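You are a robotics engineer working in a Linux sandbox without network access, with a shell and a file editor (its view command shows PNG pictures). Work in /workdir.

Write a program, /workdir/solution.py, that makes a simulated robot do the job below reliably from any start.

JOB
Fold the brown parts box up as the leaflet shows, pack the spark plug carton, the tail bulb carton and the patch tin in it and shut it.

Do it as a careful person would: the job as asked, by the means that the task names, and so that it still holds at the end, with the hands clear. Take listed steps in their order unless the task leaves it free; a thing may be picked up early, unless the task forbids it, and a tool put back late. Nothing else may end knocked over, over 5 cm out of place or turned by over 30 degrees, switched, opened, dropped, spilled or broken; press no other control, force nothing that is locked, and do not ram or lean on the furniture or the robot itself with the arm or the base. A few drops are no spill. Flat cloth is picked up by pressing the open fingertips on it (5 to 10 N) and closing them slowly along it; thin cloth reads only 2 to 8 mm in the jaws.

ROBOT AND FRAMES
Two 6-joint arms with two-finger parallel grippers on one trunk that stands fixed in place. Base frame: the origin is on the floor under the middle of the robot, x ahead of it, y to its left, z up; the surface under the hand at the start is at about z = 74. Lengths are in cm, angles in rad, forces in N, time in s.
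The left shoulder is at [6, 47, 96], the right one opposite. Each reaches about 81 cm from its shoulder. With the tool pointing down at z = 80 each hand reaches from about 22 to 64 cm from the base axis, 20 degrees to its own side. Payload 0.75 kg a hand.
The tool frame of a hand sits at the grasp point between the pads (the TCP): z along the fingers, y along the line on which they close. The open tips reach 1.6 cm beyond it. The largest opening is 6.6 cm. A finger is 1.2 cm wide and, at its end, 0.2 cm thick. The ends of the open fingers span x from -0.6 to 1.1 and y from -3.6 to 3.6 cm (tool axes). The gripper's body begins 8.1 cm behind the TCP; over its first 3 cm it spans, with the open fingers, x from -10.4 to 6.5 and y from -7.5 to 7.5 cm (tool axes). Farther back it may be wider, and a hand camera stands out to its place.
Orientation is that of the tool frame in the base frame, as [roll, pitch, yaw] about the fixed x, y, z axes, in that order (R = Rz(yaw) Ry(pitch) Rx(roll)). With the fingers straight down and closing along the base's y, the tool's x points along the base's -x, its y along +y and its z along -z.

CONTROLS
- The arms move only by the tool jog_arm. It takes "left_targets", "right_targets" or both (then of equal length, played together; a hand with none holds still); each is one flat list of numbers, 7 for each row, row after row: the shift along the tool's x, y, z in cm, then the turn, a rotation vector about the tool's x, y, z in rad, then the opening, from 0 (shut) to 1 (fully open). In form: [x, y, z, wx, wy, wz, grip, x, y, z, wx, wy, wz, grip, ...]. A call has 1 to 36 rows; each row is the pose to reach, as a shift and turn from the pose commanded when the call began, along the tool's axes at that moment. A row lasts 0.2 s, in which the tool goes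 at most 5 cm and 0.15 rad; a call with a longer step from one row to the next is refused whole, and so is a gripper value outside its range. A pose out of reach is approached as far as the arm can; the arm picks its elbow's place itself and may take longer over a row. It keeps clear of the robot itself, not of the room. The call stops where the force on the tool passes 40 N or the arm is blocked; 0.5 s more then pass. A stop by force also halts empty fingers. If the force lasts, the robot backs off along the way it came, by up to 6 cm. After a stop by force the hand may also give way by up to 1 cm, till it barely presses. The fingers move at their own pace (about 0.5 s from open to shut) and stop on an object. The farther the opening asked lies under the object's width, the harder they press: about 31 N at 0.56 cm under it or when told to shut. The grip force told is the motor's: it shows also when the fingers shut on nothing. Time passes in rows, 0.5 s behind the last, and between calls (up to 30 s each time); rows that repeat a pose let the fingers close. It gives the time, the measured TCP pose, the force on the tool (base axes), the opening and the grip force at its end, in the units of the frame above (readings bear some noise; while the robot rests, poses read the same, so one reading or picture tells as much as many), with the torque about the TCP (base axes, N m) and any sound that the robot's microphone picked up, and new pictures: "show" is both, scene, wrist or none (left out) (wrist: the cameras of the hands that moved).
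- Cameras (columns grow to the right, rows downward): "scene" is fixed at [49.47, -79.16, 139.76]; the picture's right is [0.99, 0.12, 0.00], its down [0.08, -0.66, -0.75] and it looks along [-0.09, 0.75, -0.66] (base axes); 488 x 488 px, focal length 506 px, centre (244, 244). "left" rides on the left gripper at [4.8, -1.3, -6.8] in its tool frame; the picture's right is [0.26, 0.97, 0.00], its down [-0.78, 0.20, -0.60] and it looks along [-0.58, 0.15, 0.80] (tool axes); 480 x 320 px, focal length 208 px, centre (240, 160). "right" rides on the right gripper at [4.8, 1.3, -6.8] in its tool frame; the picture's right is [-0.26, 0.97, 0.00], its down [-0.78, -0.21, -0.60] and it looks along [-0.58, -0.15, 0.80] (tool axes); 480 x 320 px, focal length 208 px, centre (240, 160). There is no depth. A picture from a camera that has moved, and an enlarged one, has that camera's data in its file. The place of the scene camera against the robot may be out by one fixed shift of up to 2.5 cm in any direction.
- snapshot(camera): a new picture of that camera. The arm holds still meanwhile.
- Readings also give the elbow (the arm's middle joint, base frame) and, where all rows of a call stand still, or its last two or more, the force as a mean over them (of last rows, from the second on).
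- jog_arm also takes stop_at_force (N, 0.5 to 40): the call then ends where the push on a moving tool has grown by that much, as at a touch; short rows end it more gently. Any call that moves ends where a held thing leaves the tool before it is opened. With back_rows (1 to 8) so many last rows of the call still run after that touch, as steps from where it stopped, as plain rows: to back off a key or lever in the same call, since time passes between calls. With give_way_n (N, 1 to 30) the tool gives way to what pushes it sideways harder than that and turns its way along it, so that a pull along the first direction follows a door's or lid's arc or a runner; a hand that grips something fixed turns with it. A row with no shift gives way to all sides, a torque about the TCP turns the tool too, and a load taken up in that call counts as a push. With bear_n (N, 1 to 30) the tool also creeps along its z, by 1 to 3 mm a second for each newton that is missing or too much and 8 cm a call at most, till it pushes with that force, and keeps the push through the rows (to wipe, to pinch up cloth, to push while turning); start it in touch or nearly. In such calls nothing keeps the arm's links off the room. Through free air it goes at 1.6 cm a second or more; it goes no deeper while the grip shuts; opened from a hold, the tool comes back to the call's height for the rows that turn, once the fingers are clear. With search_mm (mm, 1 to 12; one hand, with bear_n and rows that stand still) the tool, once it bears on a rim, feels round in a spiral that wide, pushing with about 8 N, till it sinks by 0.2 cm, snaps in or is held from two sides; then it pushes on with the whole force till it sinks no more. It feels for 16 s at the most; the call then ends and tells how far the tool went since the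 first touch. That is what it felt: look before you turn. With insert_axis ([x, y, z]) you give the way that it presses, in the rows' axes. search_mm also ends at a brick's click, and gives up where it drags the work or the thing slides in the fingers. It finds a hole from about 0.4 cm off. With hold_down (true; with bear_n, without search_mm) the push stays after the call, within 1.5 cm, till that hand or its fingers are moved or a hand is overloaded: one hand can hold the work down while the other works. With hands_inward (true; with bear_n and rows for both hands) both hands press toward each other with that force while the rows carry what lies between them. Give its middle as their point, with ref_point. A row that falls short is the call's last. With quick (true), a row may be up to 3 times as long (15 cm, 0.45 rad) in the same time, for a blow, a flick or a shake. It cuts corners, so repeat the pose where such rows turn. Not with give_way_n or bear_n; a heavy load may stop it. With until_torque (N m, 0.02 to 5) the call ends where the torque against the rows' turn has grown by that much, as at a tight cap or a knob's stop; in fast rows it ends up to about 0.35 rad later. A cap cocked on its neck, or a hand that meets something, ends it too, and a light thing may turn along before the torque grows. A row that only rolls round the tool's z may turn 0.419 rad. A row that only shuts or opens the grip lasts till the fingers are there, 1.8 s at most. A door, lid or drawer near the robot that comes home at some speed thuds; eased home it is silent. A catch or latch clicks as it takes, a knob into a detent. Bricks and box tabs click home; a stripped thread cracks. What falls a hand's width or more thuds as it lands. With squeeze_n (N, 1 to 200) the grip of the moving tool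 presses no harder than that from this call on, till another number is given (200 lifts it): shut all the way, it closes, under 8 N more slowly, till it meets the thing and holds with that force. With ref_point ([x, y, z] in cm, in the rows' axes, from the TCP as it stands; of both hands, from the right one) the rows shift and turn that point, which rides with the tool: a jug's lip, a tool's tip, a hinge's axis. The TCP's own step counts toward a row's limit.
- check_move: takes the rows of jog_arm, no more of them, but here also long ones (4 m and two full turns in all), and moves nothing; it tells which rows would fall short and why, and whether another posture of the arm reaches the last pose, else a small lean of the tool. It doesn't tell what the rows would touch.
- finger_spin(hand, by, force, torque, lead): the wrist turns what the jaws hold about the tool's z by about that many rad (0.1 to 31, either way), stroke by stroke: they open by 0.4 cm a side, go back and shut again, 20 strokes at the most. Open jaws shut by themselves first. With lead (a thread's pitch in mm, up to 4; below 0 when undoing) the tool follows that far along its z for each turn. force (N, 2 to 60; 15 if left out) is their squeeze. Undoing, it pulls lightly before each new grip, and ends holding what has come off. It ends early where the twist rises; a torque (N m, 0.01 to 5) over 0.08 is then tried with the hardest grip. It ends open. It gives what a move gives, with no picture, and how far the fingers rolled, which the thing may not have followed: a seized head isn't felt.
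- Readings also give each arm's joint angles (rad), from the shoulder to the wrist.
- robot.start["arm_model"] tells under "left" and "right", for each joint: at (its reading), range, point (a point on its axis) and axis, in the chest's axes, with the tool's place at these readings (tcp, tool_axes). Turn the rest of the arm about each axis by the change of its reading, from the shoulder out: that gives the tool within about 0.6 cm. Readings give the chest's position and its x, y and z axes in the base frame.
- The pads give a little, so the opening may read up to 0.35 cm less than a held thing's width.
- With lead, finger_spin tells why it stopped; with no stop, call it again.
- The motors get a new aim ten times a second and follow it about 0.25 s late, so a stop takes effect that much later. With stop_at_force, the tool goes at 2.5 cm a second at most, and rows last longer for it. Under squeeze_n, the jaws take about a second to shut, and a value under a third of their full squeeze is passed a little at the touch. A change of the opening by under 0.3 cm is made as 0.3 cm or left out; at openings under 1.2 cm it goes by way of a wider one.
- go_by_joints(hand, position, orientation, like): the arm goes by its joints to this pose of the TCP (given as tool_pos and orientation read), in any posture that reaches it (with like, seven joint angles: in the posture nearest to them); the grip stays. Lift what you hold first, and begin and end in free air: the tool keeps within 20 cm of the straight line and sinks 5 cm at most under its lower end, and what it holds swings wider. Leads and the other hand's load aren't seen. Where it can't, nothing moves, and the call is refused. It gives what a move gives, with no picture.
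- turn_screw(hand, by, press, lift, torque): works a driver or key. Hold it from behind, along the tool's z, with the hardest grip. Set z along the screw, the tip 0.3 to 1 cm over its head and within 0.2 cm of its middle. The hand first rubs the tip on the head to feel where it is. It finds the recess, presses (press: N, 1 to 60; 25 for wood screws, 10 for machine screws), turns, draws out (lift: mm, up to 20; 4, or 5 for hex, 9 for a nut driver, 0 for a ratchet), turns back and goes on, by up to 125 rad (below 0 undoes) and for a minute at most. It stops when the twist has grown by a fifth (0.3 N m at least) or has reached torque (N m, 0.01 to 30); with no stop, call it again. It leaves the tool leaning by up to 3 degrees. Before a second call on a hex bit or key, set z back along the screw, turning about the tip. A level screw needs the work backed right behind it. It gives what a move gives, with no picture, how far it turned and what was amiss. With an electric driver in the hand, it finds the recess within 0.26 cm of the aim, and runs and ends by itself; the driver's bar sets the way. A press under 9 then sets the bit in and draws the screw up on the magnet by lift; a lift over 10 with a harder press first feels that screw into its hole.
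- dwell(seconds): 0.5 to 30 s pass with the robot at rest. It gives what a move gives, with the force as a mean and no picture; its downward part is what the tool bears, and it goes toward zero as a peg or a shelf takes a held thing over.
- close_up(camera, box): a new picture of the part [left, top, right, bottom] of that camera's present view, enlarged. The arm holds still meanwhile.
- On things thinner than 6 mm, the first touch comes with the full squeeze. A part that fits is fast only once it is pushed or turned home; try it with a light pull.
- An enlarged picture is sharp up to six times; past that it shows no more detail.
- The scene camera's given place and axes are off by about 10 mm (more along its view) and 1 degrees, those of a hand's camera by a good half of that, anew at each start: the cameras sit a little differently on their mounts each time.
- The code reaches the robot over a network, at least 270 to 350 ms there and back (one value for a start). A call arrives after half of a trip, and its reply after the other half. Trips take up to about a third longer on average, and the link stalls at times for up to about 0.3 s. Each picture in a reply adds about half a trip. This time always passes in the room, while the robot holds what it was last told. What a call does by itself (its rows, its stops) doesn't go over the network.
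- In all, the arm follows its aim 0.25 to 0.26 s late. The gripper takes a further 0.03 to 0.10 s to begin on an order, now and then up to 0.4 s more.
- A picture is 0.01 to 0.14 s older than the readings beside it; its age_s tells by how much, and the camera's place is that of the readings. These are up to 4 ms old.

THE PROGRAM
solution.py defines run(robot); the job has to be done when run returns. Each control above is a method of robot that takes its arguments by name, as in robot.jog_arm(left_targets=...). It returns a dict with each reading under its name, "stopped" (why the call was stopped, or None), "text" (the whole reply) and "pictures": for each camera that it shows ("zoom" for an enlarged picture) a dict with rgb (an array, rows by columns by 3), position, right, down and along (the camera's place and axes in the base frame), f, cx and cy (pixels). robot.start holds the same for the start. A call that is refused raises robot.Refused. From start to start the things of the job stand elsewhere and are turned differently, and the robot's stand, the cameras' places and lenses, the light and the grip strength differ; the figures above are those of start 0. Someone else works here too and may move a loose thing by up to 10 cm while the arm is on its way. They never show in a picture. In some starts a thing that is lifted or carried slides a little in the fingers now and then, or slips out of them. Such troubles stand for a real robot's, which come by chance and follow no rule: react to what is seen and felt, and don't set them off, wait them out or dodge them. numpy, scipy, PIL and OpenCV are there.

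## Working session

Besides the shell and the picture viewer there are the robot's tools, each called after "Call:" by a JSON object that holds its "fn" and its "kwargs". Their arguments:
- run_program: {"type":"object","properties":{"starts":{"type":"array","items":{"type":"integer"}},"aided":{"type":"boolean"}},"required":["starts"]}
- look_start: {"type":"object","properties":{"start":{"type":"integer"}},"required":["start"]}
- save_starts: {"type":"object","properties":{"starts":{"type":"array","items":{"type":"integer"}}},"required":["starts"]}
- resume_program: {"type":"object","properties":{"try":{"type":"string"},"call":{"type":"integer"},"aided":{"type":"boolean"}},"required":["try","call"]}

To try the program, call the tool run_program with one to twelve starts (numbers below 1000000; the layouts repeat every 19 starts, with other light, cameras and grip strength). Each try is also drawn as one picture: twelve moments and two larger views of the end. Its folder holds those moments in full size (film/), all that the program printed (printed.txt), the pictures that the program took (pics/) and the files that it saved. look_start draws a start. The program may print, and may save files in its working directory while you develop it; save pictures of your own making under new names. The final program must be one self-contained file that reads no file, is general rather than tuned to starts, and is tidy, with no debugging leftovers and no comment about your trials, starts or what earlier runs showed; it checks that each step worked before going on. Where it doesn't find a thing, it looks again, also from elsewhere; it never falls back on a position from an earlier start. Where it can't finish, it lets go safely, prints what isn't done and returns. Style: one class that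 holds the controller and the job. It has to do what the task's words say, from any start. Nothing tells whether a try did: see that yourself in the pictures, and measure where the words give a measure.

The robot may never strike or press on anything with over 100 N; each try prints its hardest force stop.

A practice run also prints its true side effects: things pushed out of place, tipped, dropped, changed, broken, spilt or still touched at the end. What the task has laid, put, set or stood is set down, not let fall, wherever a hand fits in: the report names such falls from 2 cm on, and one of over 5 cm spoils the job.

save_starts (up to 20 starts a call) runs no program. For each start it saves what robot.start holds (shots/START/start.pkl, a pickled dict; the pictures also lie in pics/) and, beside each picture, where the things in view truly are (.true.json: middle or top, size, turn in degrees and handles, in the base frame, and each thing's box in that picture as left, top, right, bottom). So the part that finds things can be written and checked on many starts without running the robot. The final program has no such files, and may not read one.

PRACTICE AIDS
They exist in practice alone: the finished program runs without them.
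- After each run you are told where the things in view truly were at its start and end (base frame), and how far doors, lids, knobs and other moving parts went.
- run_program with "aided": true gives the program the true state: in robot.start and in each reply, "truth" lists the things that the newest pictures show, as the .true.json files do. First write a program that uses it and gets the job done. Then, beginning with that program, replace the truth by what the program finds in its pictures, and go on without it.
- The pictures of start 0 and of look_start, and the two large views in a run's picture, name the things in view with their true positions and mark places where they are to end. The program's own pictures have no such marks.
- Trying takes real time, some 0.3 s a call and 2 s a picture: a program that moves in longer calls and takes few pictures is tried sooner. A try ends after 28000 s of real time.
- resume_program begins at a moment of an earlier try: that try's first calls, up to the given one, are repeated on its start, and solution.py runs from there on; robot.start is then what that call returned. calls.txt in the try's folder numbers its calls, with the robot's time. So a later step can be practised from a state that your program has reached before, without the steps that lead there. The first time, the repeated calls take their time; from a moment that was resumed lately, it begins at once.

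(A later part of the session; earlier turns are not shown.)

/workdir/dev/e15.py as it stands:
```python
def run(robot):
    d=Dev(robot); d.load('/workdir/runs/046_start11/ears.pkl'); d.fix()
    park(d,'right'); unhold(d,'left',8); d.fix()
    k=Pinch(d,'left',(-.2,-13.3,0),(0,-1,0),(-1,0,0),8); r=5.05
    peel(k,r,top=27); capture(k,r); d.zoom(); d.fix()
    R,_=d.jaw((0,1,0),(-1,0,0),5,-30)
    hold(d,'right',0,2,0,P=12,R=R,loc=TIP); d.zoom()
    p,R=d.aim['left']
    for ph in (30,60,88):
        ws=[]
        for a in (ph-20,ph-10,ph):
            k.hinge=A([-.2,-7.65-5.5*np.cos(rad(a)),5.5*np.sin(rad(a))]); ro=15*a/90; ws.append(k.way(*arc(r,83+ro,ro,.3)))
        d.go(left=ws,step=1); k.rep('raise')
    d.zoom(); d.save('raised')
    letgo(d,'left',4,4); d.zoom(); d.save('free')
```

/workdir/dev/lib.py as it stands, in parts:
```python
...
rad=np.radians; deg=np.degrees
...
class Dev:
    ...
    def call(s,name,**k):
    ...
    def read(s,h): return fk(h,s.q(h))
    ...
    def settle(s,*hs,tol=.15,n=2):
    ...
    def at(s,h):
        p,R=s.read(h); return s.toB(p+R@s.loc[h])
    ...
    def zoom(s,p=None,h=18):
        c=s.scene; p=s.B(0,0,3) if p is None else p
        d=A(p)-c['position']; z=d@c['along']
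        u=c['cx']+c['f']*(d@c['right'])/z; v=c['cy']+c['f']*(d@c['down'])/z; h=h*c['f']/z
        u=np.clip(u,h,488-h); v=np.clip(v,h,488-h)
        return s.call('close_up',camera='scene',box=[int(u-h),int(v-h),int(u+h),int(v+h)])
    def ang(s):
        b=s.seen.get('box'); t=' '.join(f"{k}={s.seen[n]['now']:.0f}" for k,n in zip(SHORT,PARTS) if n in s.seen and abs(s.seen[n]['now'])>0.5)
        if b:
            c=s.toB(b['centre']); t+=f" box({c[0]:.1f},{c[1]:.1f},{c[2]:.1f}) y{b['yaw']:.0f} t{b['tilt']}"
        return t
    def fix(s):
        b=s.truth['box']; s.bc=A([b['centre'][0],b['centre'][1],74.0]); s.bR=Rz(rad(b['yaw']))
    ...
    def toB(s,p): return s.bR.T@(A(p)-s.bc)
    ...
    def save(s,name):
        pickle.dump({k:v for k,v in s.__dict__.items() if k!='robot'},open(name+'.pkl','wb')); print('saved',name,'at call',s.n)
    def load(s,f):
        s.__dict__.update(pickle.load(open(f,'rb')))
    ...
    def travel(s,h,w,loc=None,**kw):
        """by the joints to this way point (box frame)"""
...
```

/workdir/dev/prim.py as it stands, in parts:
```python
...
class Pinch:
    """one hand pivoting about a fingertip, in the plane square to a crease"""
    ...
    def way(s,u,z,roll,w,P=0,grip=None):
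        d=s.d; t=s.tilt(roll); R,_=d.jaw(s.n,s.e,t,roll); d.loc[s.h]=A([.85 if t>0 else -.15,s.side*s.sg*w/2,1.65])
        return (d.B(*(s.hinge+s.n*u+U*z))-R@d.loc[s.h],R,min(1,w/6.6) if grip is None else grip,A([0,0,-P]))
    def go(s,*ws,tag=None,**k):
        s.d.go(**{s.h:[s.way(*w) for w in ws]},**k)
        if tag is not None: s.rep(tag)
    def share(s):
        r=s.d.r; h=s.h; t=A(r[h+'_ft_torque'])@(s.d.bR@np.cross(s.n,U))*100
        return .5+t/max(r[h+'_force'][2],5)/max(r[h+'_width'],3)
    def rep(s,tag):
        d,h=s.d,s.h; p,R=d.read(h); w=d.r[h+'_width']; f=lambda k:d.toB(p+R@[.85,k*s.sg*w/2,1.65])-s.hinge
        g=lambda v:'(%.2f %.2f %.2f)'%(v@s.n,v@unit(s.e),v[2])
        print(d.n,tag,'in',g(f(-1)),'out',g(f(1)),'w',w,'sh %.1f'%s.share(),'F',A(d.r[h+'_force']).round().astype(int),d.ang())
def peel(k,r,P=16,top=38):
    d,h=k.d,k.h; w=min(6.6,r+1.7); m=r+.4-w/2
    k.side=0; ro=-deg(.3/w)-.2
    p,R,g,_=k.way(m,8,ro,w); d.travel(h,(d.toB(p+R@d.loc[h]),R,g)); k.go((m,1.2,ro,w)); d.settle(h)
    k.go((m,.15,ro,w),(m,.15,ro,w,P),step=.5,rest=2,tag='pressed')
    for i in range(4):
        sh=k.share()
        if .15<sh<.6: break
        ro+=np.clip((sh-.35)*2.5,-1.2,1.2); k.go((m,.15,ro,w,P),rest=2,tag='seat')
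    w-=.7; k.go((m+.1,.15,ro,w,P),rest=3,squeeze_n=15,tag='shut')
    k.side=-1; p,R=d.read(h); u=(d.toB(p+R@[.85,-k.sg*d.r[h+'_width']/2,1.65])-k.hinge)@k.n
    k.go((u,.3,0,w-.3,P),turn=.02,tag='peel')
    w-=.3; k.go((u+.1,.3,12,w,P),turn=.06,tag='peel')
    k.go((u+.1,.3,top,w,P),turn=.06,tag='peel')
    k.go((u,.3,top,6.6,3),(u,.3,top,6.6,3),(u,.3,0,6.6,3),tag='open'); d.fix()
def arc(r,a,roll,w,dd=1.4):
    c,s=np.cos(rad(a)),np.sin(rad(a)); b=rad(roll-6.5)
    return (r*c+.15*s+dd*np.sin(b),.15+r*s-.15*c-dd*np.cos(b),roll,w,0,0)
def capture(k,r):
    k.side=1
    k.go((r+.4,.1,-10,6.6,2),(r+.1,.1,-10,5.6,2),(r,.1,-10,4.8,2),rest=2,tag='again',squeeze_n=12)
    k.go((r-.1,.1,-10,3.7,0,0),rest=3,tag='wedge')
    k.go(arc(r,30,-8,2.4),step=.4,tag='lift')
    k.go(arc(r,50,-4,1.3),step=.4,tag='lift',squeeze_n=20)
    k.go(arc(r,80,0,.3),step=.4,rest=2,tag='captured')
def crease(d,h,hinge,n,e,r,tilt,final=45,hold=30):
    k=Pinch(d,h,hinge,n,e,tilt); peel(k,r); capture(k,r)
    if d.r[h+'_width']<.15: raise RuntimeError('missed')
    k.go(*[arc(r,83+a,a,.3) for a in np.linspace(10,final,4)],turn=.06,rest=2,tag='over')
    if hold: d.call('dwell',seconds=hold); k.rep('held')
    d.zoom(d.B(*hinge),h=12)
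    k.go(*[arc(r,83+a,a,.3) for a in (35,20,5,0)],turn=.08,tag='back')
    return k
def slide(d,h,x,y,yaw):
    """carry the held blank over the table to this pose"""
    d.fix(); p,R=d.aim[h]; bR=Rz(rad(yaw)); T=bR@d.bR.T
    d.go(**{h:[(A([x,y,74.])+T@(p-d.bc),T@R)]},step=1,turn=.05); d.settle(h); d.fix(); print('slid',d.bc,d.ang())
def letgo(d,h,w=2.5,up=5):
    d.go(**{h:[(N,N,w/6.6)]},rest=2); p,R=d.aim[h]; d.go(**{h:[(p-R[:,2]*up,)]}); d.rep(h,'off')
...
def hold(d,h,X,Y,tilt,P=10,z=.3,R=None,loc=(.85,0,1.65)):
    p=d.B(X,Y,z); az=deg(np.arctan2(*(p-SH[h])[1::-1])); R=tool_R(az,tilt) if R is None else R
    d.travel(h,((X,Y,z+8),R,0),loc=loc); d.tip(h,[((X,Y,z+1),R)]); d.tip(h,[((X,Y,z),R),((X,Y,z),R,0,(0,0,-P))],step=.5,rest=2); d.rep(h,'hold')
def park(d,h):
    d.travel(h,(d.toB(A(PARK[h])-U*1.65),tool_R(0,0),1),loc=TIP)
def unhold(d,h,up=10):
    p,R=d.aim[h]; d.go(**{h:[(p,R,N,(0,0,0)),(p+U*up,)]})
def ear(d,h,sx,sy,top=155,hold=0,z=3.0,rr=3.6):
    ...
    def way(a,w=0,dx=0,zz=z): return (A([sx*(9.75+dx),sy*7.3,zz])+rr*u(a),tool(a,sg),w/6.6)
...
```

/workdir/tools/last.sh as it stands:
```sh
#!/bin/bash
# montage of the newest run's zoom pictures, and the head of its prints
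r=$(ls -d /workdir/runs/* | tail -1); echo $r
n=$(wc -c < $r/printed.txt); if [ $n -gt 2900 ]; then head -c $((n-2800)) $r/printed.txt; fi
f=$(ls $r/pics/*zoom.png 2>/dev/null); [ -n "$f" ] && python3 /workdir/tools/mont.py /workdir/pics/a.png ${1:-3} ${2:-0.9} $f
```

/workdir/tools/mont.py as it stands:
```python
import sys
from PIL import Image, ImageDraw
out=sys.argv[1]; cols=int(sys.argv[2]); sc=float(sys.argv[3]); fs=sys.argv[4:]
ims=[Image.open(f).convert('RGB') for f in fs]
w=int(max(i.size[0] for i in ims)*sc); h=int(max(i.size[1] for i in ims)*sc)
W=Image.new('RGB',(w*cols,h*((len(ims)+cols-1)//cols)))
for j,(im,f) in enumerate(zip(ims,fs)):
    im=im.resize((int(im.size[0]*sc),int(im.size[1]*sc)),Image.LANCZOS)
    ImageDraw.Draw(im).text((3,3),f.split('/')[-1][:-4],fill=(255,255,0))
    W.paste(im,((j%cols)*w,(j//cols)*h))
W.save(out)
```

View /workdir/pics/a.png

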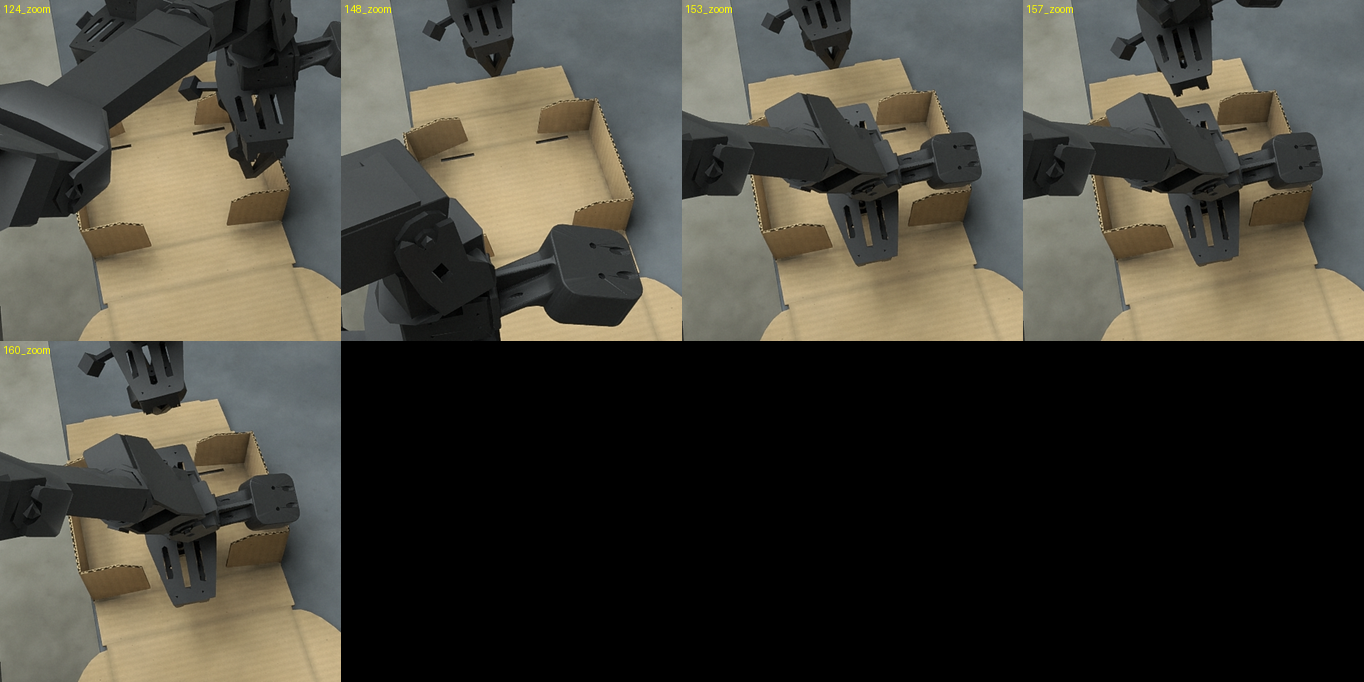

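```bash
cd /workdir; python3 - <<'E'
s=open('/workdir/dev/prim.py').read()
a=s.index("    k.side=0; ro="); b=s.index("    k.go((u,.3,top,6.6,3)")
s=s[:a]+'''    k.side=0; ro=-deg(.3/w)
    p,R,g,_=k.way(m,8,ro,w); d.travel(h,(d.toB(p+R@d.loc[h]),R,g)); k.go((m,1.2,ro,w)); d.settle(h)
    k.go((m,.15,ro,w),(m,.15,ro,w,P),step=.5,rest=2,tag='pressed')
    for i in range(3):
        if k.share()>.15: break
        ro-=.8; k.go((m,.15,ro,w,P),rest=2,tag='seat')
    for i in range(4):
        if k.share()<.6: break
        ro+=.5; k.go((m,.15,ro,w,P),rest=2,tag='seat')
    w-=.7; k.go((m+.1,.15,ro,w,P),rest=3,squeeze_n=15,tag='shut')
    k.side=-1; p,R=d.read(h); u=(d.toB(p+R@[.85,-k.sg*d.r[h+'_width']/2,1.65])-k.hinge)@k.n
    k.go((u,.3,0,w-.3,P),turn=.02,tag='peel')
    w-=.3; k.go((u+.1,.3,12,w,P),turn=.06,tag='peel')
    w=d.r[h+'_width']
    k.go((u+.1,.3,20,w-.05,P,(w-.6)/6.6),(u+.1,.3,top,w-.3,P,(w-.9)/6.6),turn=.06,tag='peel',squeeze_n=8)
    if hold: d.call('dwell',seconds=hold); k.rep('held')
'''+s[b:]
s=s.replace("def peel(k,r,P=16,top=38)","def peel(k,r,P=16,top=38,hold=0)")
s=s.replace("""    k.go(arc(r,80,0,.3),step=.4,rest=2,tag='captured')
""","""    k.go(arc(r,80,0,.3),step=.4,rest=2,tag='captured')
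    if k.d.r[k.h+'_width']<.15: raise RuntimeError('missed')
""")
open('/workdir/dev/prim.py','w').write(s)
E
sed -i 's/peel(k,r,top=27)/peel(k,r,top=48,hold=5)/' dev/e15.py
cat dev/lib.py dev/prim.py dev/e15.py > solution.py
```

```text
(no output)
```

Call:
{"fn": "resume_program", "kwargs": {"try": "046_start11", "call": 95, "aided": true}}

```text
start 11: the program ran to its end; ended at 374 s after 30 calls; force stops 0; side effects: kit box is still touched; picture: runs/048_start11/film.png
truly, at the start (base frame, cm): brown parts box middle [44.5, 6.3, 74.1], turned 180.0 degrees; spark plug carton middle [37.9, 43.3, 75.2], turned -113.0 degrees; brown parts box inside top [44.5, 6.1, 74.3], turned 180.0 degrees; tail bulb carton middle [64.9, 19.1, 75.3], turned 61.0 degrees; patch tin middle [54.6, -40.4, 75.0], turned -101.0 degrees; brown parts box right lid wing middle [33.2, -13.9, 74.1], turned to 0.0 degrees (shut 90.0, open 0.0); brown parts box right back ear middle [32.2, -3.8, 74.1], turned to 0.0 degrees (shut 90.0, open 0.0); brown parts box lid middle [44.3, -13.6, 74.1], turned to 0.0 degrees (shut 90.0, open 0.0); brown parts box right front ear middle [32.3, 16.6, 74.1], turned to -0.0 degrees (shut 90.0, open 0.0); brown parts box back wall middle [44.4, -3.9, 74.1], turned to -0.0 degrees (shut 90.0, open 0.0); brown parts box inner wall middle [44.6, 22.3, 74.1], turned to -0.0 degrees (shut 90.0, open 0.0); brown parts box lid flap middle [44.3, -22.9, 74.1], turned to 0.0 degrees (shut 90.0, open 0.0); brown parts box wall top middle [44.6, 19.4, 74.1], turned to -0.0 degrees (shut 90.0, open 0.0); brown parts box front wall middle [44.5, 16.5, 74.1], turned to -0.0 degrees (shut 90.0, open 0.0); brown parts box right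 side middle [32.3, 6.4, 74.1], turned to 0.0 degrees (shut 90.0, open 0.0); brown parts box left lid wing middle [55.5, -14.0, 74.1], turned to 0.0 degrees (shut 90.0, open 0.0)
truly, at the end (base frame, cm): brown parts box middle [36.6, 0.6, 74.1], turned -179.0 degrees; brown parts box inside top [36.6, 0.5, 74.3], turned -179.0 degrees; tail bulb carton middle [64.9, 19.1, 75.3], turned 61.0 degrees; patch tin middle [54.6, -40.4, 75.0], turned -101.0 degrees; brown parts box back wall middle [36.8, -9.6, 74.2], turned to 0.1 degrees (shut 90.0, open 0.0); brown parts box left back ear middle [44.0, -6.6, 77.1], turned to 89.4 degrees (shut 90.0, open 0.0); brown parts box right back ear middle [29.4, -7.2, 77.2], turned to 83.2 degrees (shut 90.0, open 0.0); brown parts box right side middle [26.5, 0.4, 76.7], turned to 78.9 degrees (shut 90.0, open 0.0); brown parts box inner wall middle [36.4, 13.3, 80.2], turned to 34.0 degrees (shut 90.0, open 0.0); brown parts box left side middle [46.7, 0.8, 76.7], turned to 80.6 degrees (shut 90.0, open 0.0); brown parts box wall top middle [36.4, 12.6, 77.5], turned to 9.1 degrees (shut 90.0, open 0.0); brown parts box front wall middle [36.4, 10.4, 75.7], turned to 36.7 degrees (shut 90.0, open 0.0); brown parts box left front ear middle [43.7, 8.1, 77.1], turned to 89.5 degrees (shut 90.0, open 0.0); brown parts box right front ear middle [29.2, 8.3, 77.2], turned to 81.5 degrees (shut 90.0, open 0.0); brown parts box lid middle [37.0, -19.3, 74.2], turned to -0.1 degrees (shut 90.0, open 0.0); brown parts box right lid wing middle [25.8, -19.8, 74.2], turned to 0.0 degrees (shut 90.0, open 0.0)
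truly, parts that move: brown parts box right lid wing turns from 90 (shut) to 0 (open) degrees: 0 at the start, 0 to 0 on the way, 0 at the end; brown parts box right back ear turns from 90 (shut) to 0 (open) degrees: 0 at the start, 0 to 83.5 on the way, 83.2 at the end; brown parts box lid turns from 90 (shut) to 0 (open) degrees: 0 at the start, -0.1 to 0 on the way, -0.1 at the end; brown parts box right front ear turns from 90 (shut) to 0 (open) degrees: -0 at the start, -0 to 86.1 on the way, 81.5 at the end; brown parts box back wall turns from 90 (shut) to 0 (open) degrees: -0 at the start, -0.1 to 1.5 on the way, 0.1 at the end; brown parts box inner wall turns from 90 (shut) to 0 (open) degrees: -0 at the start, -0 to 61.5 on the way, 34 at the end; brown parts box lid flap turns from 90 (shut) to 0 (open) degrees: 0 at the start, 0 to 0.2 on the way, 0.2 at the end; brown parts box wall top turns from 90 (shut) to 0 (open) degrees: -0 at the start, -0 to 22.6 on the way, 9.1 at the end
=90 Rbe=84 Lbe=90 top=1 box(-0.0,-0.1,0.2) y-179 t0
104 peel in (-0.95 -0.16 0.34) out (5.07 -0.16 0.36) w 6.02 sh -0.1 F [-1  1 18] Rs=81 Ls=81 Rfe=81 Lfe=90 Rbe=84 Lbe=90 top=2 in=2 box(-0.0,-0.1,0.2) y-179 t0
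105 peel in (-0.92 -0.23 0.35) out (4.90 -0.22 1.58) w 5.95 sh -0.1 F [-3  2 20] Rs=81 Ls=81 Rfe=81 Lfe=90 Rbe=84 Lbe=90 top=9 in=9 box(-0.0,-0.1,0.2) y-179 t0
106 peel in (-1.08 -0.03 0.38) out (2.69 0.04 4.44) w 5.54 sh 0.5 F [-10  10  27] Rs=81 Ls=81 Rfe=81 Lfe=90 Rbe=84 Lbe=90 top=21 in=38 box(-0.1,0.1,0.2) y-179 t0
107 held in (-1.05 -0.06 0.30) out (2.68 0.02 4.36) w 5.51 sh 0.5 F [-10  11  28] Rs=81 Ls=81 Rfe=81 Lfe=90 Rbe=84 Lbe=90 top=17 in=43 box(-0.1,0.1,0.2) y-179 t0
108 open in (-1.17 0.05 0.39) out (5.43 0.04 0.36) w 6.6 sh 0.4 F [ 3 -4  3] Rs=81 Ls=81 Rfe=81 Lfe=90 Rbe=84 Lbe=90 top=7 in=20 box(-0.2,0.2,0.2) y-179 t0
109 again in (0.72 -0.04 0.98) out (5.44 -0.06 0.17) w 4.79 sh 0.7 F [ 1 -1 -1] Rs=81 Ls=81 Rfe=81 Lfe=90 Rbe=84 Lbe=90 top=7 in=20 box(0.1,-0.1,0.2) y-179 t0
110 wedge in (1.45 -0.02 0.87) out (4.56 -0.02 0.31) w 3.16 sh 0.6 F [ 2 -2  0] Rs=81 Ls=81 Rfe=81 Lfe=90 Rbe=83 Lbe=90 top=6 in=19 box(0.1,-0.4,0.2) y-179 t0
111 lift in (1.90 0.16 1.69) out (3.78 0.16 1.41) w 1.9 sh -0.7 F [0 2 1] Rs=81 Ls=81 Rfe=81 Lfe=90 Rbe=83 Lbe=90 top=11 in=30 box(0.1,-0.3,0.2) y-180 t0
112 lift in (1.92 0.19 3.15) out (2.23 0.19 3.12) w 0.31 sh -1.5 F [0 0 1] Rs=81 Ls=81 Rfe=81 Lfe=90 Rbe=83 Lbe=89 top=23 in=55 box(0.1,-1.3,0.2) y180 t0
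113 captured in (0.74 0.10 3.70) out (0.94 0.10 3.70) w 0.2 sh -0.6 F [-2  3  2] Rs=81 Ls=81 Rfe=81 Lfe=90 Rbe=83 Lbe=89 fw=5 top=21 in=62 box(-0.1,-0.7,0.2) y-179 t0
117 hold r [0.17 2.07 0.22] err [ 0.15  0.07 -0.08] F [-3 -4 11] Rs=81 Ls=81 Rfe=81 Lfe=90 Rbe=83 Lbe=89 fw=6 top=20 in=62 box(0.0,0.2,0.1) y-179 t0
119 raise in (-0.18 -0.25 3.39) out (0.06 -0.25 3.41) w 0.24 sh -1.3 F [ 0  0 -4] Rs=81 Ls=81 Rfe=81 Lfe=90 Rbe=83 Lbe=89 fw=30 top=15 in=46 box(0.1,0.2,0.2) y-179 t1
120 raise in (-0.15 -0.25 3.28) out (0.05 -0.25 3.32) w 0.2 sh -0.1 F [-3  3 -4] Rs=81 Ls=81 Rfe=81 Lfe=90 Rbe=83 Lbe=89 fw=52 top=11 in=34 bw=2 box(0.1,0.1,0.4) y-178 t2
121 raise in (-0.12 -0.14 3.08) out (0.07 -0.13 3.13) w 0.2 sh 0.7 F [-4  6 -5] Rs=79 Ls=81 Rfe=86 Lfe=90 Rbe=83 Lbe=89 fw=76 top=7 in=22 bw=1 box(0.1,0.2,0.3) y-179 t1
saved raised at call 122
124 off l [ 0.39 -6.66 12.98] err [ 0.04 -0.15 -0.13] F [-2  1 -2] Rs=79 Ls=81 Rfe=82 Lfe=90 Rbe=83 Lbe=89 fw=37 top=9 in=34 box(0.1,0.3,0.1) y-179 t0
saved free at call 125
```

```bash
cd /workdir; tools/last.sh 4 0.7 | sed 's/Rs=8. Ls=8. Rfe=8. Lfe=90 Rbe=8. Lbe=90//'
```

```text
/workdir/runs/048_start11
```

```bash
cd /workdir; sed -i "s/    def ang(s):/    hide=()\n    def ang(s):/; s/if n in s.seen and abs/if k not in s.hide and n in s.seen and abs/" dev/lib.py
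cat > dev/e16.py <<'E'
def run(robot):
    d=Dev(robot); d.load('/workdir/runs/048_start11/free.pkl'); d.fix(); d.hide=('Rbe','Lbe')
    k=Pinch(d,'left',(-.2,-7.65,0),(0,-1,0),(-1,0,0),8); k.side=-1; ro=-50; w=5.5
    k.go((9,13,-10,w),(7.5,7,ro,w),tag='out'); d.settle('left')
    pol=lambda a,r=8.7:(r*np.cos(rad(a)),r*np.sin(rad(a)),ro,w)
    k.go(pol(50),pol(60),pol(70),pol(80),step=1,tag='80')
    k.go(pol(90),pol(100),(-2.9,8,ro,w),step=1,tag='in')
    k.side=1
    k.go((.3,3.4,ro,w),step=1,tag='up'); d.zoom()
    k.go((.3,3.3,-35,4.6),step=1,turn=.07,tag='35')
    k.go((.3,3.2,-20,4),step=1,turn=.07,tag='20'); d.zoom()
    k.go((.3,2.5,0,3),step=1,turn=.07,tag='0'); d.zoom(); d.save('rolled')
    k.side=0
    k.go((-.33,2.2,0,1,0,0),rest=4,squeeze_n=200,tag='pinch'); d.zoom()
    letgo(d,'left',3,6); d.zoom(); d.save('front')
E
cat dev/lib.py dev/prim.py dev/e16.py > solution.py
```

```text
(no output)
```

Call:
{"fn": "resume_program", "kwargs": {"try": "048_start11", "call": 125, "aided": true}}

```text
start 11: the program ran to its end; ended at 398 s after 15 calls; force stops 0; side effects: kit box is still touched; picture: runs/049_start11/film.png
truly, at the start (base frame, cm): brown parts box middle [44.5, 6.3, 74.1], turned 180.0 degrees; spark plug carton middle [37.9, 43.3, 75.2], turned -113.0 degrees; brown parts box inside top [44.5, 6.1, 74.3], turned 180.0 degrees; tail bulb carton middle [64.9, 19.1, 75.3], turned 61.0 degrees; patch tin middle [54.6, -40.4, 75.0], turned -101.0 degrees; brown parts box right lid wing middle [33.2, -13.9, 74.1], turned to 0.0 degrees (shut 90.0, open 0.0); brown parts box right back ear middle [32.2, -3.8, 74.1], turned to 0.0 degrees (shut 90.0, open 0.0); brown parts box lid middle [44.3, -13.6,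 74.1], turned to 0.0 degrees (shut 90.0, open 0.0); brown parts box right front ear middle [32.3, 16.6, 74.1], turned to -0.0 degrees (shut 90.0, open 0.0); brown parts box back wall middle [44.4, -3.9, 74.1], turned to -0.0 degrees (shut 90.0, open 0.0); brown parts box inner wall middle [44.6, 22.3, 74.1], turned to -0.0 degrees (shut 90.0, open 0.0); brown parts box lid flap middle [44.3, -22.9, 74.1], turned to 0.0 degrees (shut 90.0, open 0.0); brown parts box wall top middle [44.6, 19.4, 74.1], turned to -0.0 degrees (shut 90.0, open 0.0); brown parts box front wall middle [44.5, 16.5, 74.1], turned to -0.0 degrees (shut 90.0, open 0.0); brown parts box right side middle [32.3, 6.4, 74.1], turned to 0.0 degrees (shut 90.0, open 0.0); brown parts box left lid wing middle [55.5, -14.0, 74.1], turned to 0.0 degrees (shut 90.0, open 0.0)
truly, at the end (base frame, cm): brown parts box middle [36.7, 0.5, 74.1], turned -179.0 degrees; spark plug carton middle [37.9, 43.3, 75.2], turned -113.0 degrees; brown parts box inside top [36.7, 0.4, 74.3], turned -179.0 degrees; tail bulb carton middle [64.9, 19.1, 75.3], turned 61.0 degrees; patch tin middle [54.6, -40.4, 75.0], turned -101.0 degrees; brown parts box inner wall middle [36.6, 10.3, 80.8], turned to 63.5 degrees (shut 90.0, open 0.0); brown parts box wall top middle [36.5, 11.5, 78.5], turned to 9.1 degrees (shut 90.0, open 0.0); brown parts box back wall middle [36.8, -9.7, 74.2], turned to 0.0 degrees (shut 90.0, open 0.0); brown parts box front wall middle [36.6, 9.8, 76.2], turned to 51.7 degrees (shut 90.0, open 0.0); brown parts box right back ear middle [29.6, -7.2, 77.1], turned to 83.2 degrees (shut 90.0, open 0.0); brown parts box left back ear middle [44.0, -6.7, 77.1], turned to 89.4 degrees (shut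 90.0, open 0.0); brown parts box right front ear middle [29.4, 8.2, 77.1], turned to 81.5 degrees (shut 90.0, open 0.0); brown parts box left front ear middle [43.8, 8.0, 77.1], turned to 88.3 degrees (shut 90.0, open 0.0); brown parts box right side middle [26.6, 0.4, 76.7], turned to 80.8 degrees (shut 90.0, open 0.0); brown parts box left side middle [46.8, 0.7, 76.7], turned to 80.7 degrees (shut 90.0, open 0.0); brown parts box lid middle [37.0, -19.4, 74.2], turned to -0.0 degrees (shut 90.0, open 0.0)
truly, parts that move: brown parts box right lid wing turns from 90 (shut) to 0 (open) degrees: 0 at the start, 0 to 0 on the way, 0 at the end; brown parts box right back ear turns from 90 (shut) to 0 (open) degrees: 0 at the start, 0 to 83.5 on the way, 83.2 at the end; brown parts box lid turns from 90 (shut) to 0 (open) degrees: 0 at the start, -0.1 to 0 on the way, -0 at the end; brown parts box right front ear turns from 90 (shut) to 0 (open) degrees: -0 at the start, -0 to 93.5 on the way, 81.5 at the end; brown parts box back wall turns from 90 (shut) to 0 (open) degrees: -0 at the start, -0.1 to 1.5 on the way, 0 at the end; brown parts box inner wall turns from 90 (shut) to 0 (open) degrees: -0 at the start, -0 to 113 on the way, 63.5 at the end; brown parts box lid flap turns from 90 (shut) to 0 (open) degrees: 0 at the start, 0 to 0.2 on the way, 0.2 at the end; brown parts box wall top turns from 90 (shut) to 0 (open) degrees: -0 at the start, -0 to 22.6 on the way, 9.1 at the end
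WARN left [-0.5   0.32  2.22 -1.39  0.49  0.67]
126 out in (7.57 0.02 6.97) out (11.13 0.05 2.76) w 5.51 sh 0.9 F [1 0 0] Rs=79 Ls=81 Rfe=82 Lfe=90 fw=37 top=9 in=34 box(0.0,0.0,0.1) y-179 t0
127 80 in (1.87 0.15 8.33) out (5.43 0.13 4.12) w 5.51 sh 0.2 F [0 2 0] Rs=79 Ls=81 Rfe=82 Lfe=90 fw=61 top=11 in=39 box(0.0,0.0,0.1) y-179 t0
128 in in (-2.53 0.33 7.85) out (1.01 0.27 3.64) w 5.51 sh 0.2 F [-1  2  2] Rs=78 Ls=81 Rfe=89 Lfe=90 fw=88 top=14 in=44 box(0.0,0.0,0.1) y-179 t0
129 up in (-2.88 0.31 7.59) out (0.66 0.24 3.37) w 5.51 sh 0.1 F [-2  3  4] Rs=78 Ls=81 Rfe=91 Lfe=90 fw=90 top=14 in=47 box(0.0,0.0,0.1) y-179 t0
131 35 in (-3.22 0.28 6.15) out (0.52 0.29 3.49) w 4.59 sh -0.1 F [-2  3  5] Rs=78 Ls=80 Rfe=94 Lfe=95 fw=91 top=17 in=68 box(0.0,0.0,0.1) y-179 t0
132 20 in (-3.56 0.36 5.35) out (0.16 0.37 3.93) w 3.98 sh -0.3 F [-4  7 10] Rs=80 Ls=80 Rfe=93 Lfe=94 fw=91 top=18 in=82 box(0.0,0.0,0.1) y-179 t0
134 0 in (-3.20 0.47 4.49) out (0.03 0.47 4.38) w 3.23 sh -2.2 F [-11  17  24] Rs=82 Ls=82 Rfe=91 Lfe=91 fw=90 top=17 in=100 box(-0.1,0.1,0.1) y-179 t0
saved rolled at call 135
136 pinch in (-2.34 0.51 4.47) out (0.01 0.49 4.37) w 2.35 sh 0.5 F [-2  3 17] Rs=83 Ls=83 Rfe=90 Lfe=90 fw=90 top=15 in=112 box(-0.1,0.1,0.1) y-179 t0
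139 off l [ 0.45 -7.4   8.24] err [-0.19 -0.08  0.1 ] F [-1  0 -2] Rs=81 Ls=81 Rfe=84 Lfe=88 fw=64 top=10 in=72 box(-0.1,0.1,0.1) y-179 t0
saved front at call 140
```

```bash
cd /workdir; tools/last.sh 4 0.7
```

```text
/workdir/runs/049_start11
```

View /workdir/pics/a.png

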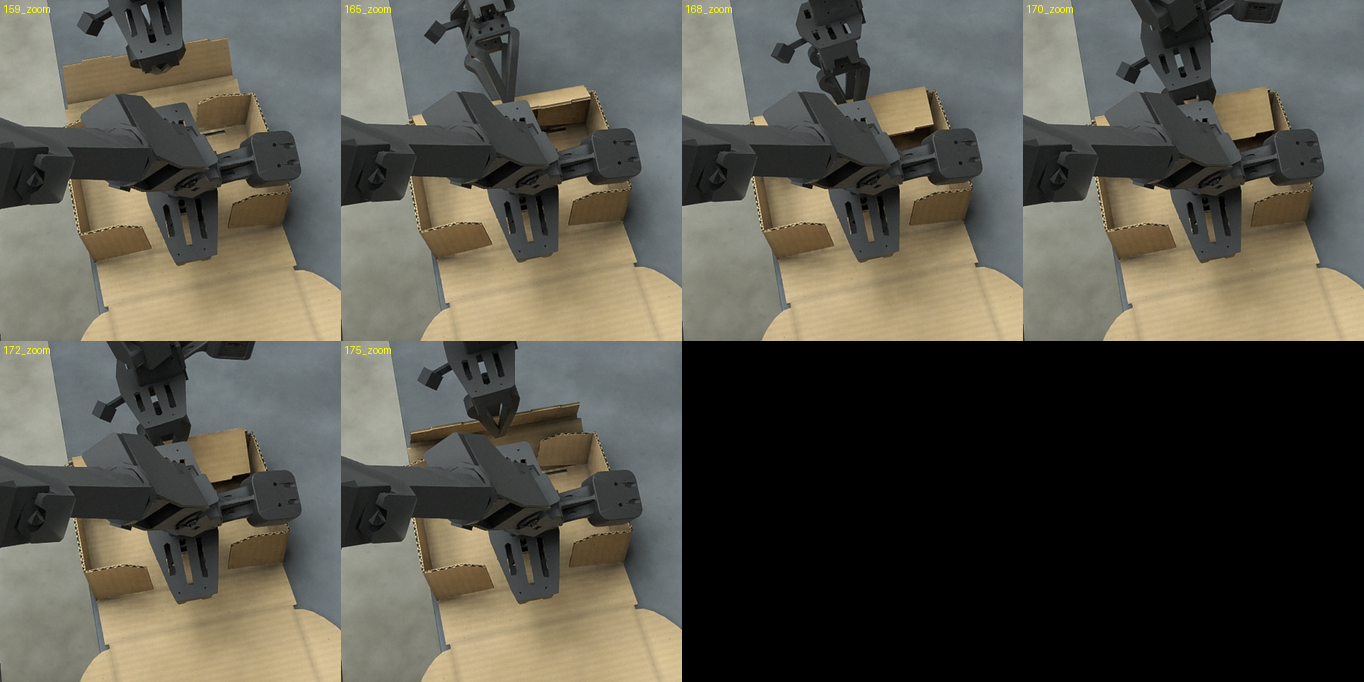

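```bash
cd /workdir; python3 - <<'E'
s=open('/workdir/dev/prim.py').read()
a=s.index("    k.go((u,.3,0,w-.3,P),turn=.02"); b=s.index("    if hold: d.call('dwell',seconds=hold); k.rep('held')")
s=s[:a]+'''    k.go((u,.3,0,w-.3,P),turn=.02,tag='peel')
    w=d.r[h+'_width']; k.go((u+.1,.3,8,w,P,(w-.9)/6.6),turn=.05,tag='peel',squeeze_n=S)
    for ro in np.linspace(8,top,4)[1:]:
        k.go((u+.1,.3,ro,d.r[h+'_width']-.1,P*(1-.4*ro/48),(w-.9)/6.6),turn=.05,tag='peel')
'''+s[b:]
s=s.replace("def peel(k,r,P=16,top=38,hold=0)","def peel(k,r,P=16,top=38,hold=0,S=6)")
open('/workdir/dev/prim.py','w').write(s)
E
cat > dev/e15.py <<'E'
def run(robot):
    d=Dev(robot); d.load('/workdir/runs/046_start11/ears.pkl'); d.fix(); d.hide=('Rbe','Lbe','Rs','Ls','Rfe','Lfe')
    park(d,'right'); unhold(d,'left',8); d.fix()
    k=Pinch(d,'left',(-.2,-13.3,0),(0,-1,0),(-1,0,0),8); r=5.05
    peel(k,r,top=44,hold=5,S=3.5); capture(k,r); d.fix(); d.save('cap')
E
cat dev/lib.py dev/prim.py dev/e15.py > solution.py
```

```text
(no output)
```

Call:
{"fn": "resume_program", "kwargs": {"try": "046_start11", "call": 95, "aided": true}}

```text
start 11: the program ran to its end; ended at 355 s after 19 calls; force stops 0; side effects: kit box inner is still touched; picture: runs/050_start11/film.png
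truly, at the start (base frame, cm): brown parts box middle [44.5, 6.3, 74.1], turned 180.0 degrees; spark plug carton middle [37.9, 43.3, 75.2], turned -113.0 degrees; brown parts box inside top [44.5, 6.1, 74.3], turned 180.0 degrees; tail bulb carton middle [64.9, 19.1, 75.3], turned 61.0 degrees; patch tin middle [54.6, -40.4, 75.0], turned -101.0 degrees; brown parts box right lid wing middle [33.2, -13.9, 74.1], turned to 0.0 degrees (shut 90.0, open 0.0); brown parts box right back ear middle [32.2, -3.8, 74.1], turned to 0.0 degrees (shut 90.0, open 0.0); brown parts box lid middle [44.3, -13.6, 74.1], turned to 0.0 degrees (shut 90.0, open 0.0); brown parts box right front ear middle [32.3, 16.6, 74.1], turned to -0.0 degrees (shut 90.0, open 0.0); brown parts box back wall middle [44.4, -3.9, 74.1], turned to -0.0 degrees (shut 90.0, open 0.0); brown parts box inner wall middle [44.6, 22.3, 74.1], turned to -0.0 degrees (shut 90.0, open 0.0); brown parts box lid flap middle [44.3, -22.9, 74.1], turned to 0.0 degrees (shut 90.0, open 0.0); brown parts box wall top middle [44.6, 19.4, 74.1], turned to -0.0 degrees (shut 90.0, open 0.0); brown parts box front wall middle [44.5, 16.5, 74.1], turned to -0.0 degrees (shut 90.0, open 0.0); brown parts box right side middle [32.3, 6.4, 74.1], turned to 0.0 degrees (shut 90.0, open 0.0); brown parts box left lid wing middle [55.5, -14.0, 74.1], turned to 0.0 degrees (shut 90.0, open 0.0)
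truly, at the end (base frame, cm): brown parts box middle [36.2, -0.2, 74.1], turned 179.0 degrees; spark plug carton middle [37.9, 43.3, 75.2], turned -113.0 degrees; brown parts box inside top [36.2, -0.4, 74.3], turned 179.0 degrees; tail bulb carton middle [64.9, 19.1, 75.3], turned 61.0 degrees; patch tin middle [54.6, -40.4, 75.0], turned -101.0 degrees; brown parts box inner wall middle [36.6, 13.5, 77.1], turned to 49.9 degrees (shut 90.0, open 0.0); brown parts box wall top middle [36.6, 12.8, 74.5], turned to 28.2 degrees (shut 90.0, open 0.0); brown parts box front wall middle [36.5, 10.0, 74.2], turned to 1.6 degrees (shut 90.0, open 0.0); brown parts box left front ear middle [43.6, 6.9, 77.1], turned to 89.8 degrees (shut 90.0, open 0.0); brown parts box right front ear middle [29.2, 7.7, 77.1], turned to 81.3 degrees (shut 90.0, open 0.0); brown parts box left side middle [46.3, -0.5, 76.7], turned to 80.7 degrees (shut 90.0, open 0.0); brown parts box right side middle [26.2, 0.0, 76.7], turned to 80.7 degrees (shut 90.0, open 0.0); brown parts box left back ear middle [43.3, -7.8, 77.1], turned to 89.6 degrees (shut 90.0, open 0.0); brown parts box right back ear middle [28.8, -7.7, 77.1], turned to 83.4 degrees (shut 90.0, open 0.0); brown parts box back wall middle [36.0, -10.5, 74.1], turned to -0.0 degrees (shut 90.0, open 0.0); brown parts box lid flap middle [35.5, -29.4, 74.2], turned to 0.2 degrees (shut 90.0, open 0.0)
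truly, parts that move: brown parts box right lid wing turns from 90 (shut) to 0 (open) degrees: 0 at the start, 0 to 0 on the way, 0 at the end; brown parts box right back ear turns from 90 (shut) to 0 (open) degrees: 0 at the start, 0 to 83.5 on the way, 83.4 at the end; brown parts box lid turns from 90 (shut) to 0 (open) degrees: 0 at the start, 0 to 0 on the way, 0 at the end; brown parts box right front ear turns from 90 (shut) to 0 (open) degrees: -0 at the start, -0 to 81.4 on the way, 81.3 at the end; brown parts box back wall turns from 90 (shut) to 0 (open) degrees: -0 at the start, -0.1 to -0 on the way, -0 at the end; brown parts box inner wall turns from 90 (shut) to 0 (open) degrees: -0 at the start, -0 to 49.9 on the way, 49.9 at the end; brown parts box lid flap turns from 90 (shut) to 0 (open) degrees: 0 at the start, 0 to 0.2 on the way, 0.2 at the end; brown parts box wall top turns from 90 (shut) to 0 (open) degrees: -0 at the start, -0 to 28.2 on the way, 28.2 at the end
100 pressed in (-1.08 -0.20 0.37) out (5.40 -0.10 0.10) w 6.49 sh 0.8 F [ 3 -4 17]  box(0.0,0.0,0.2) y-179 t0
101 seat in (-1.10 -0.25 0.30) out (5.49 -0.29 0.06) w 6.6 sh -0.1 F [ 0  1 17]  box(0.0,0.0,0.2) y-179 t0
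102 shut in (-1.02 -0.26 0.35) out (5.12 -0.33 0.10) w 6.15 sh -0.1 F [ 2 -3 15]  box(0.1,-0.1,0.2) y-179 t0
103 peel in (-0.75 -0.27 0.31) out (5.17 -0.33 0.38) w 5.92 sh -0.1 F [-2  4 19] top=2 in=2 box(0.1,-0.1,0.2) y-179 t0
104 peel in (-0.81 -0.27 0.37) out (5.05 -0.33 1.20) w 5.92 sh -0.1 F [-2  2 18] top=7 in=6 box(0.1,-0.1,0.2) y-179 t0
105 peel in (-0.82 -0.30 0.39) out (4.63 -0.33 2.38) w 5.81 sh 0.2 F [-5  4 20] top=14 in=13 box(0.1,-0.1,0.2) y-179 t0
106 peel in (-0.69 -0.19 0.35) out (3.92 -0.19 3.25) w 5.44 sh 0.3 F [-6  6 18] top=24 in=14 box(0.0,0.1,0.1) y-179 t0
107 peel in (-0.74 0.17 0.38) out (3.00 0.19 3.95) w 5.17 sh 0.3 F [-6 10 18] top=26 in=23 box(0.0,0.4,0.2) y180 t0
108 held in (-0.78 0.19 0.38) out (2.96 0.22 3.95) w 5.17 sh 0.4 F [-5  8 17] top=26 in=23 box(-0.1,0.5,0.2) y180 t0
109 open in (-0.94 0.13 0.39) out (5.62 0.08 0.38) w 6.56 sh 0.4 F [ 4 -2  1] top=10 in=8 box(0.0,0.6,0.2) y180 t0
110 again in (0.34 0.06 1.00) out (5.12 0.02 0.15) w 4.86 sh 0.6 F [ 2 -2 -1] top=10 in=8 box(0.1,0.1,0.2) y180 t0
111 wedge in (1.41 -0.08 0.91) out (4.45 -0.09 0.36) w 3.09 sh 0.2 F [ 2 -1  1] top=10 in=10 box(0.1,0.0,0.2) y180 t0
112 lift in (1.85 0.07 1.72) out (3.83 0.06 1.43) w 2.01 sh -0.6 F [0 1 0] top=16 in=16 box(0.1,0.1,0.1) y179 t0
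113 lift in (1.73 0.09 3.09) out (2.78 0.08 3.00) w 1.05 sh -1.6 F [1 0 2] fw=2 top=25 in=26 box(0.1,0.1,0.2) y179 t0
114 captured in (0.53 0.10 3.86) out (0.90 0.10 3.86) w 0.37 sh -1.0 F [-1  2  3] fw=2 top=28 in=50 box(0.2,0.0,0.1) y179 t0
saved cap at call 114
```

```bash
cd /workdir; python3 - <<'E'
s=open('/workdir/dev/prim.py').read()
a=s.index("def crease"); b=s.index("def slide")
s=s[:a]+'''def over(k,r,final,hold):
    d=k.d; k.side=0; at=lambda a:(-(r-1.5)*np.sin(rad(a)),.15+(r-1.5)*np.cos(rad(a)),a,0,0,0)
    k.go(*[at(a) for a in np.linspace(0,final,7)],turn=.07,rest=2,tag='over')
    if hold: d.call('dwell',seconds=hold); k.rep('held')
    k.go(*[at(a) for a in np.linspace(final,0,5)[1:]],turn=.1,tag='back')
def crease(d,h,hinge,n,e,r,tilt,final=60,hold=30,top=38):
    k=Pinch(d,h,hinge,n,e,tilt); peel(k,r,top=top); capture(k,r); over(k,r,final,hold)
    return k
'''+s[b:]
s=s.replace("P*(1-.4*ro/48)","P*(1-.2*ro/48)")
open('/workdir/dev/prim.py','w').write(s)
E
cat > dev/e14.py <<'E'
def run(robot):
    d=Dev(robot); d.load('/workdir/runs/043_start11/sides.pkl'); d.fix()
    for sx,tilt in ((-1,lambda r:np.interp(r,[0,40,60],[22,3,3])),(1,lambda r:np.interp(r,[0,40],[10,30]))):
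        k=Pinch(d,'left',(9.65*sx,-3,0),(sx,0,0),(0,1,0),tilt); k.side=0
        k.go((.6,9,0,4),(.6,3.6,0,4)); d.settle('left'); k.go((.6,3.6,0,0),rest=3,squeeze_n=20,tag='grab')
        over(k,5.07,60,30)
        if sx>0: slide(d,'left',37,0,180)
        letgo(d,'left'); d.fix()
    d.save('sides')
    hold(d,'right',0,20,8); d.fix()
    ear(d,'left',1,-1,top=152,hold=4); d.fix(); ear(d,'left',-1,-1,top=152,hold=4); d.fix()
    unhold(d,'right'); hold(d,'left',0,-15,15); d.fix()
    ear(d,'right',1,1,top=152,hold=4); d.fix(); ear(d,'right',-1,1,top=152,hold=4)
    park(d,'right'); unhold(d,'left',8); d.fix()
    d.save('ears')
E
cat dev/lib.py dev/prim.py dev/e14.py > solution.py
```

```text
(no output)
```

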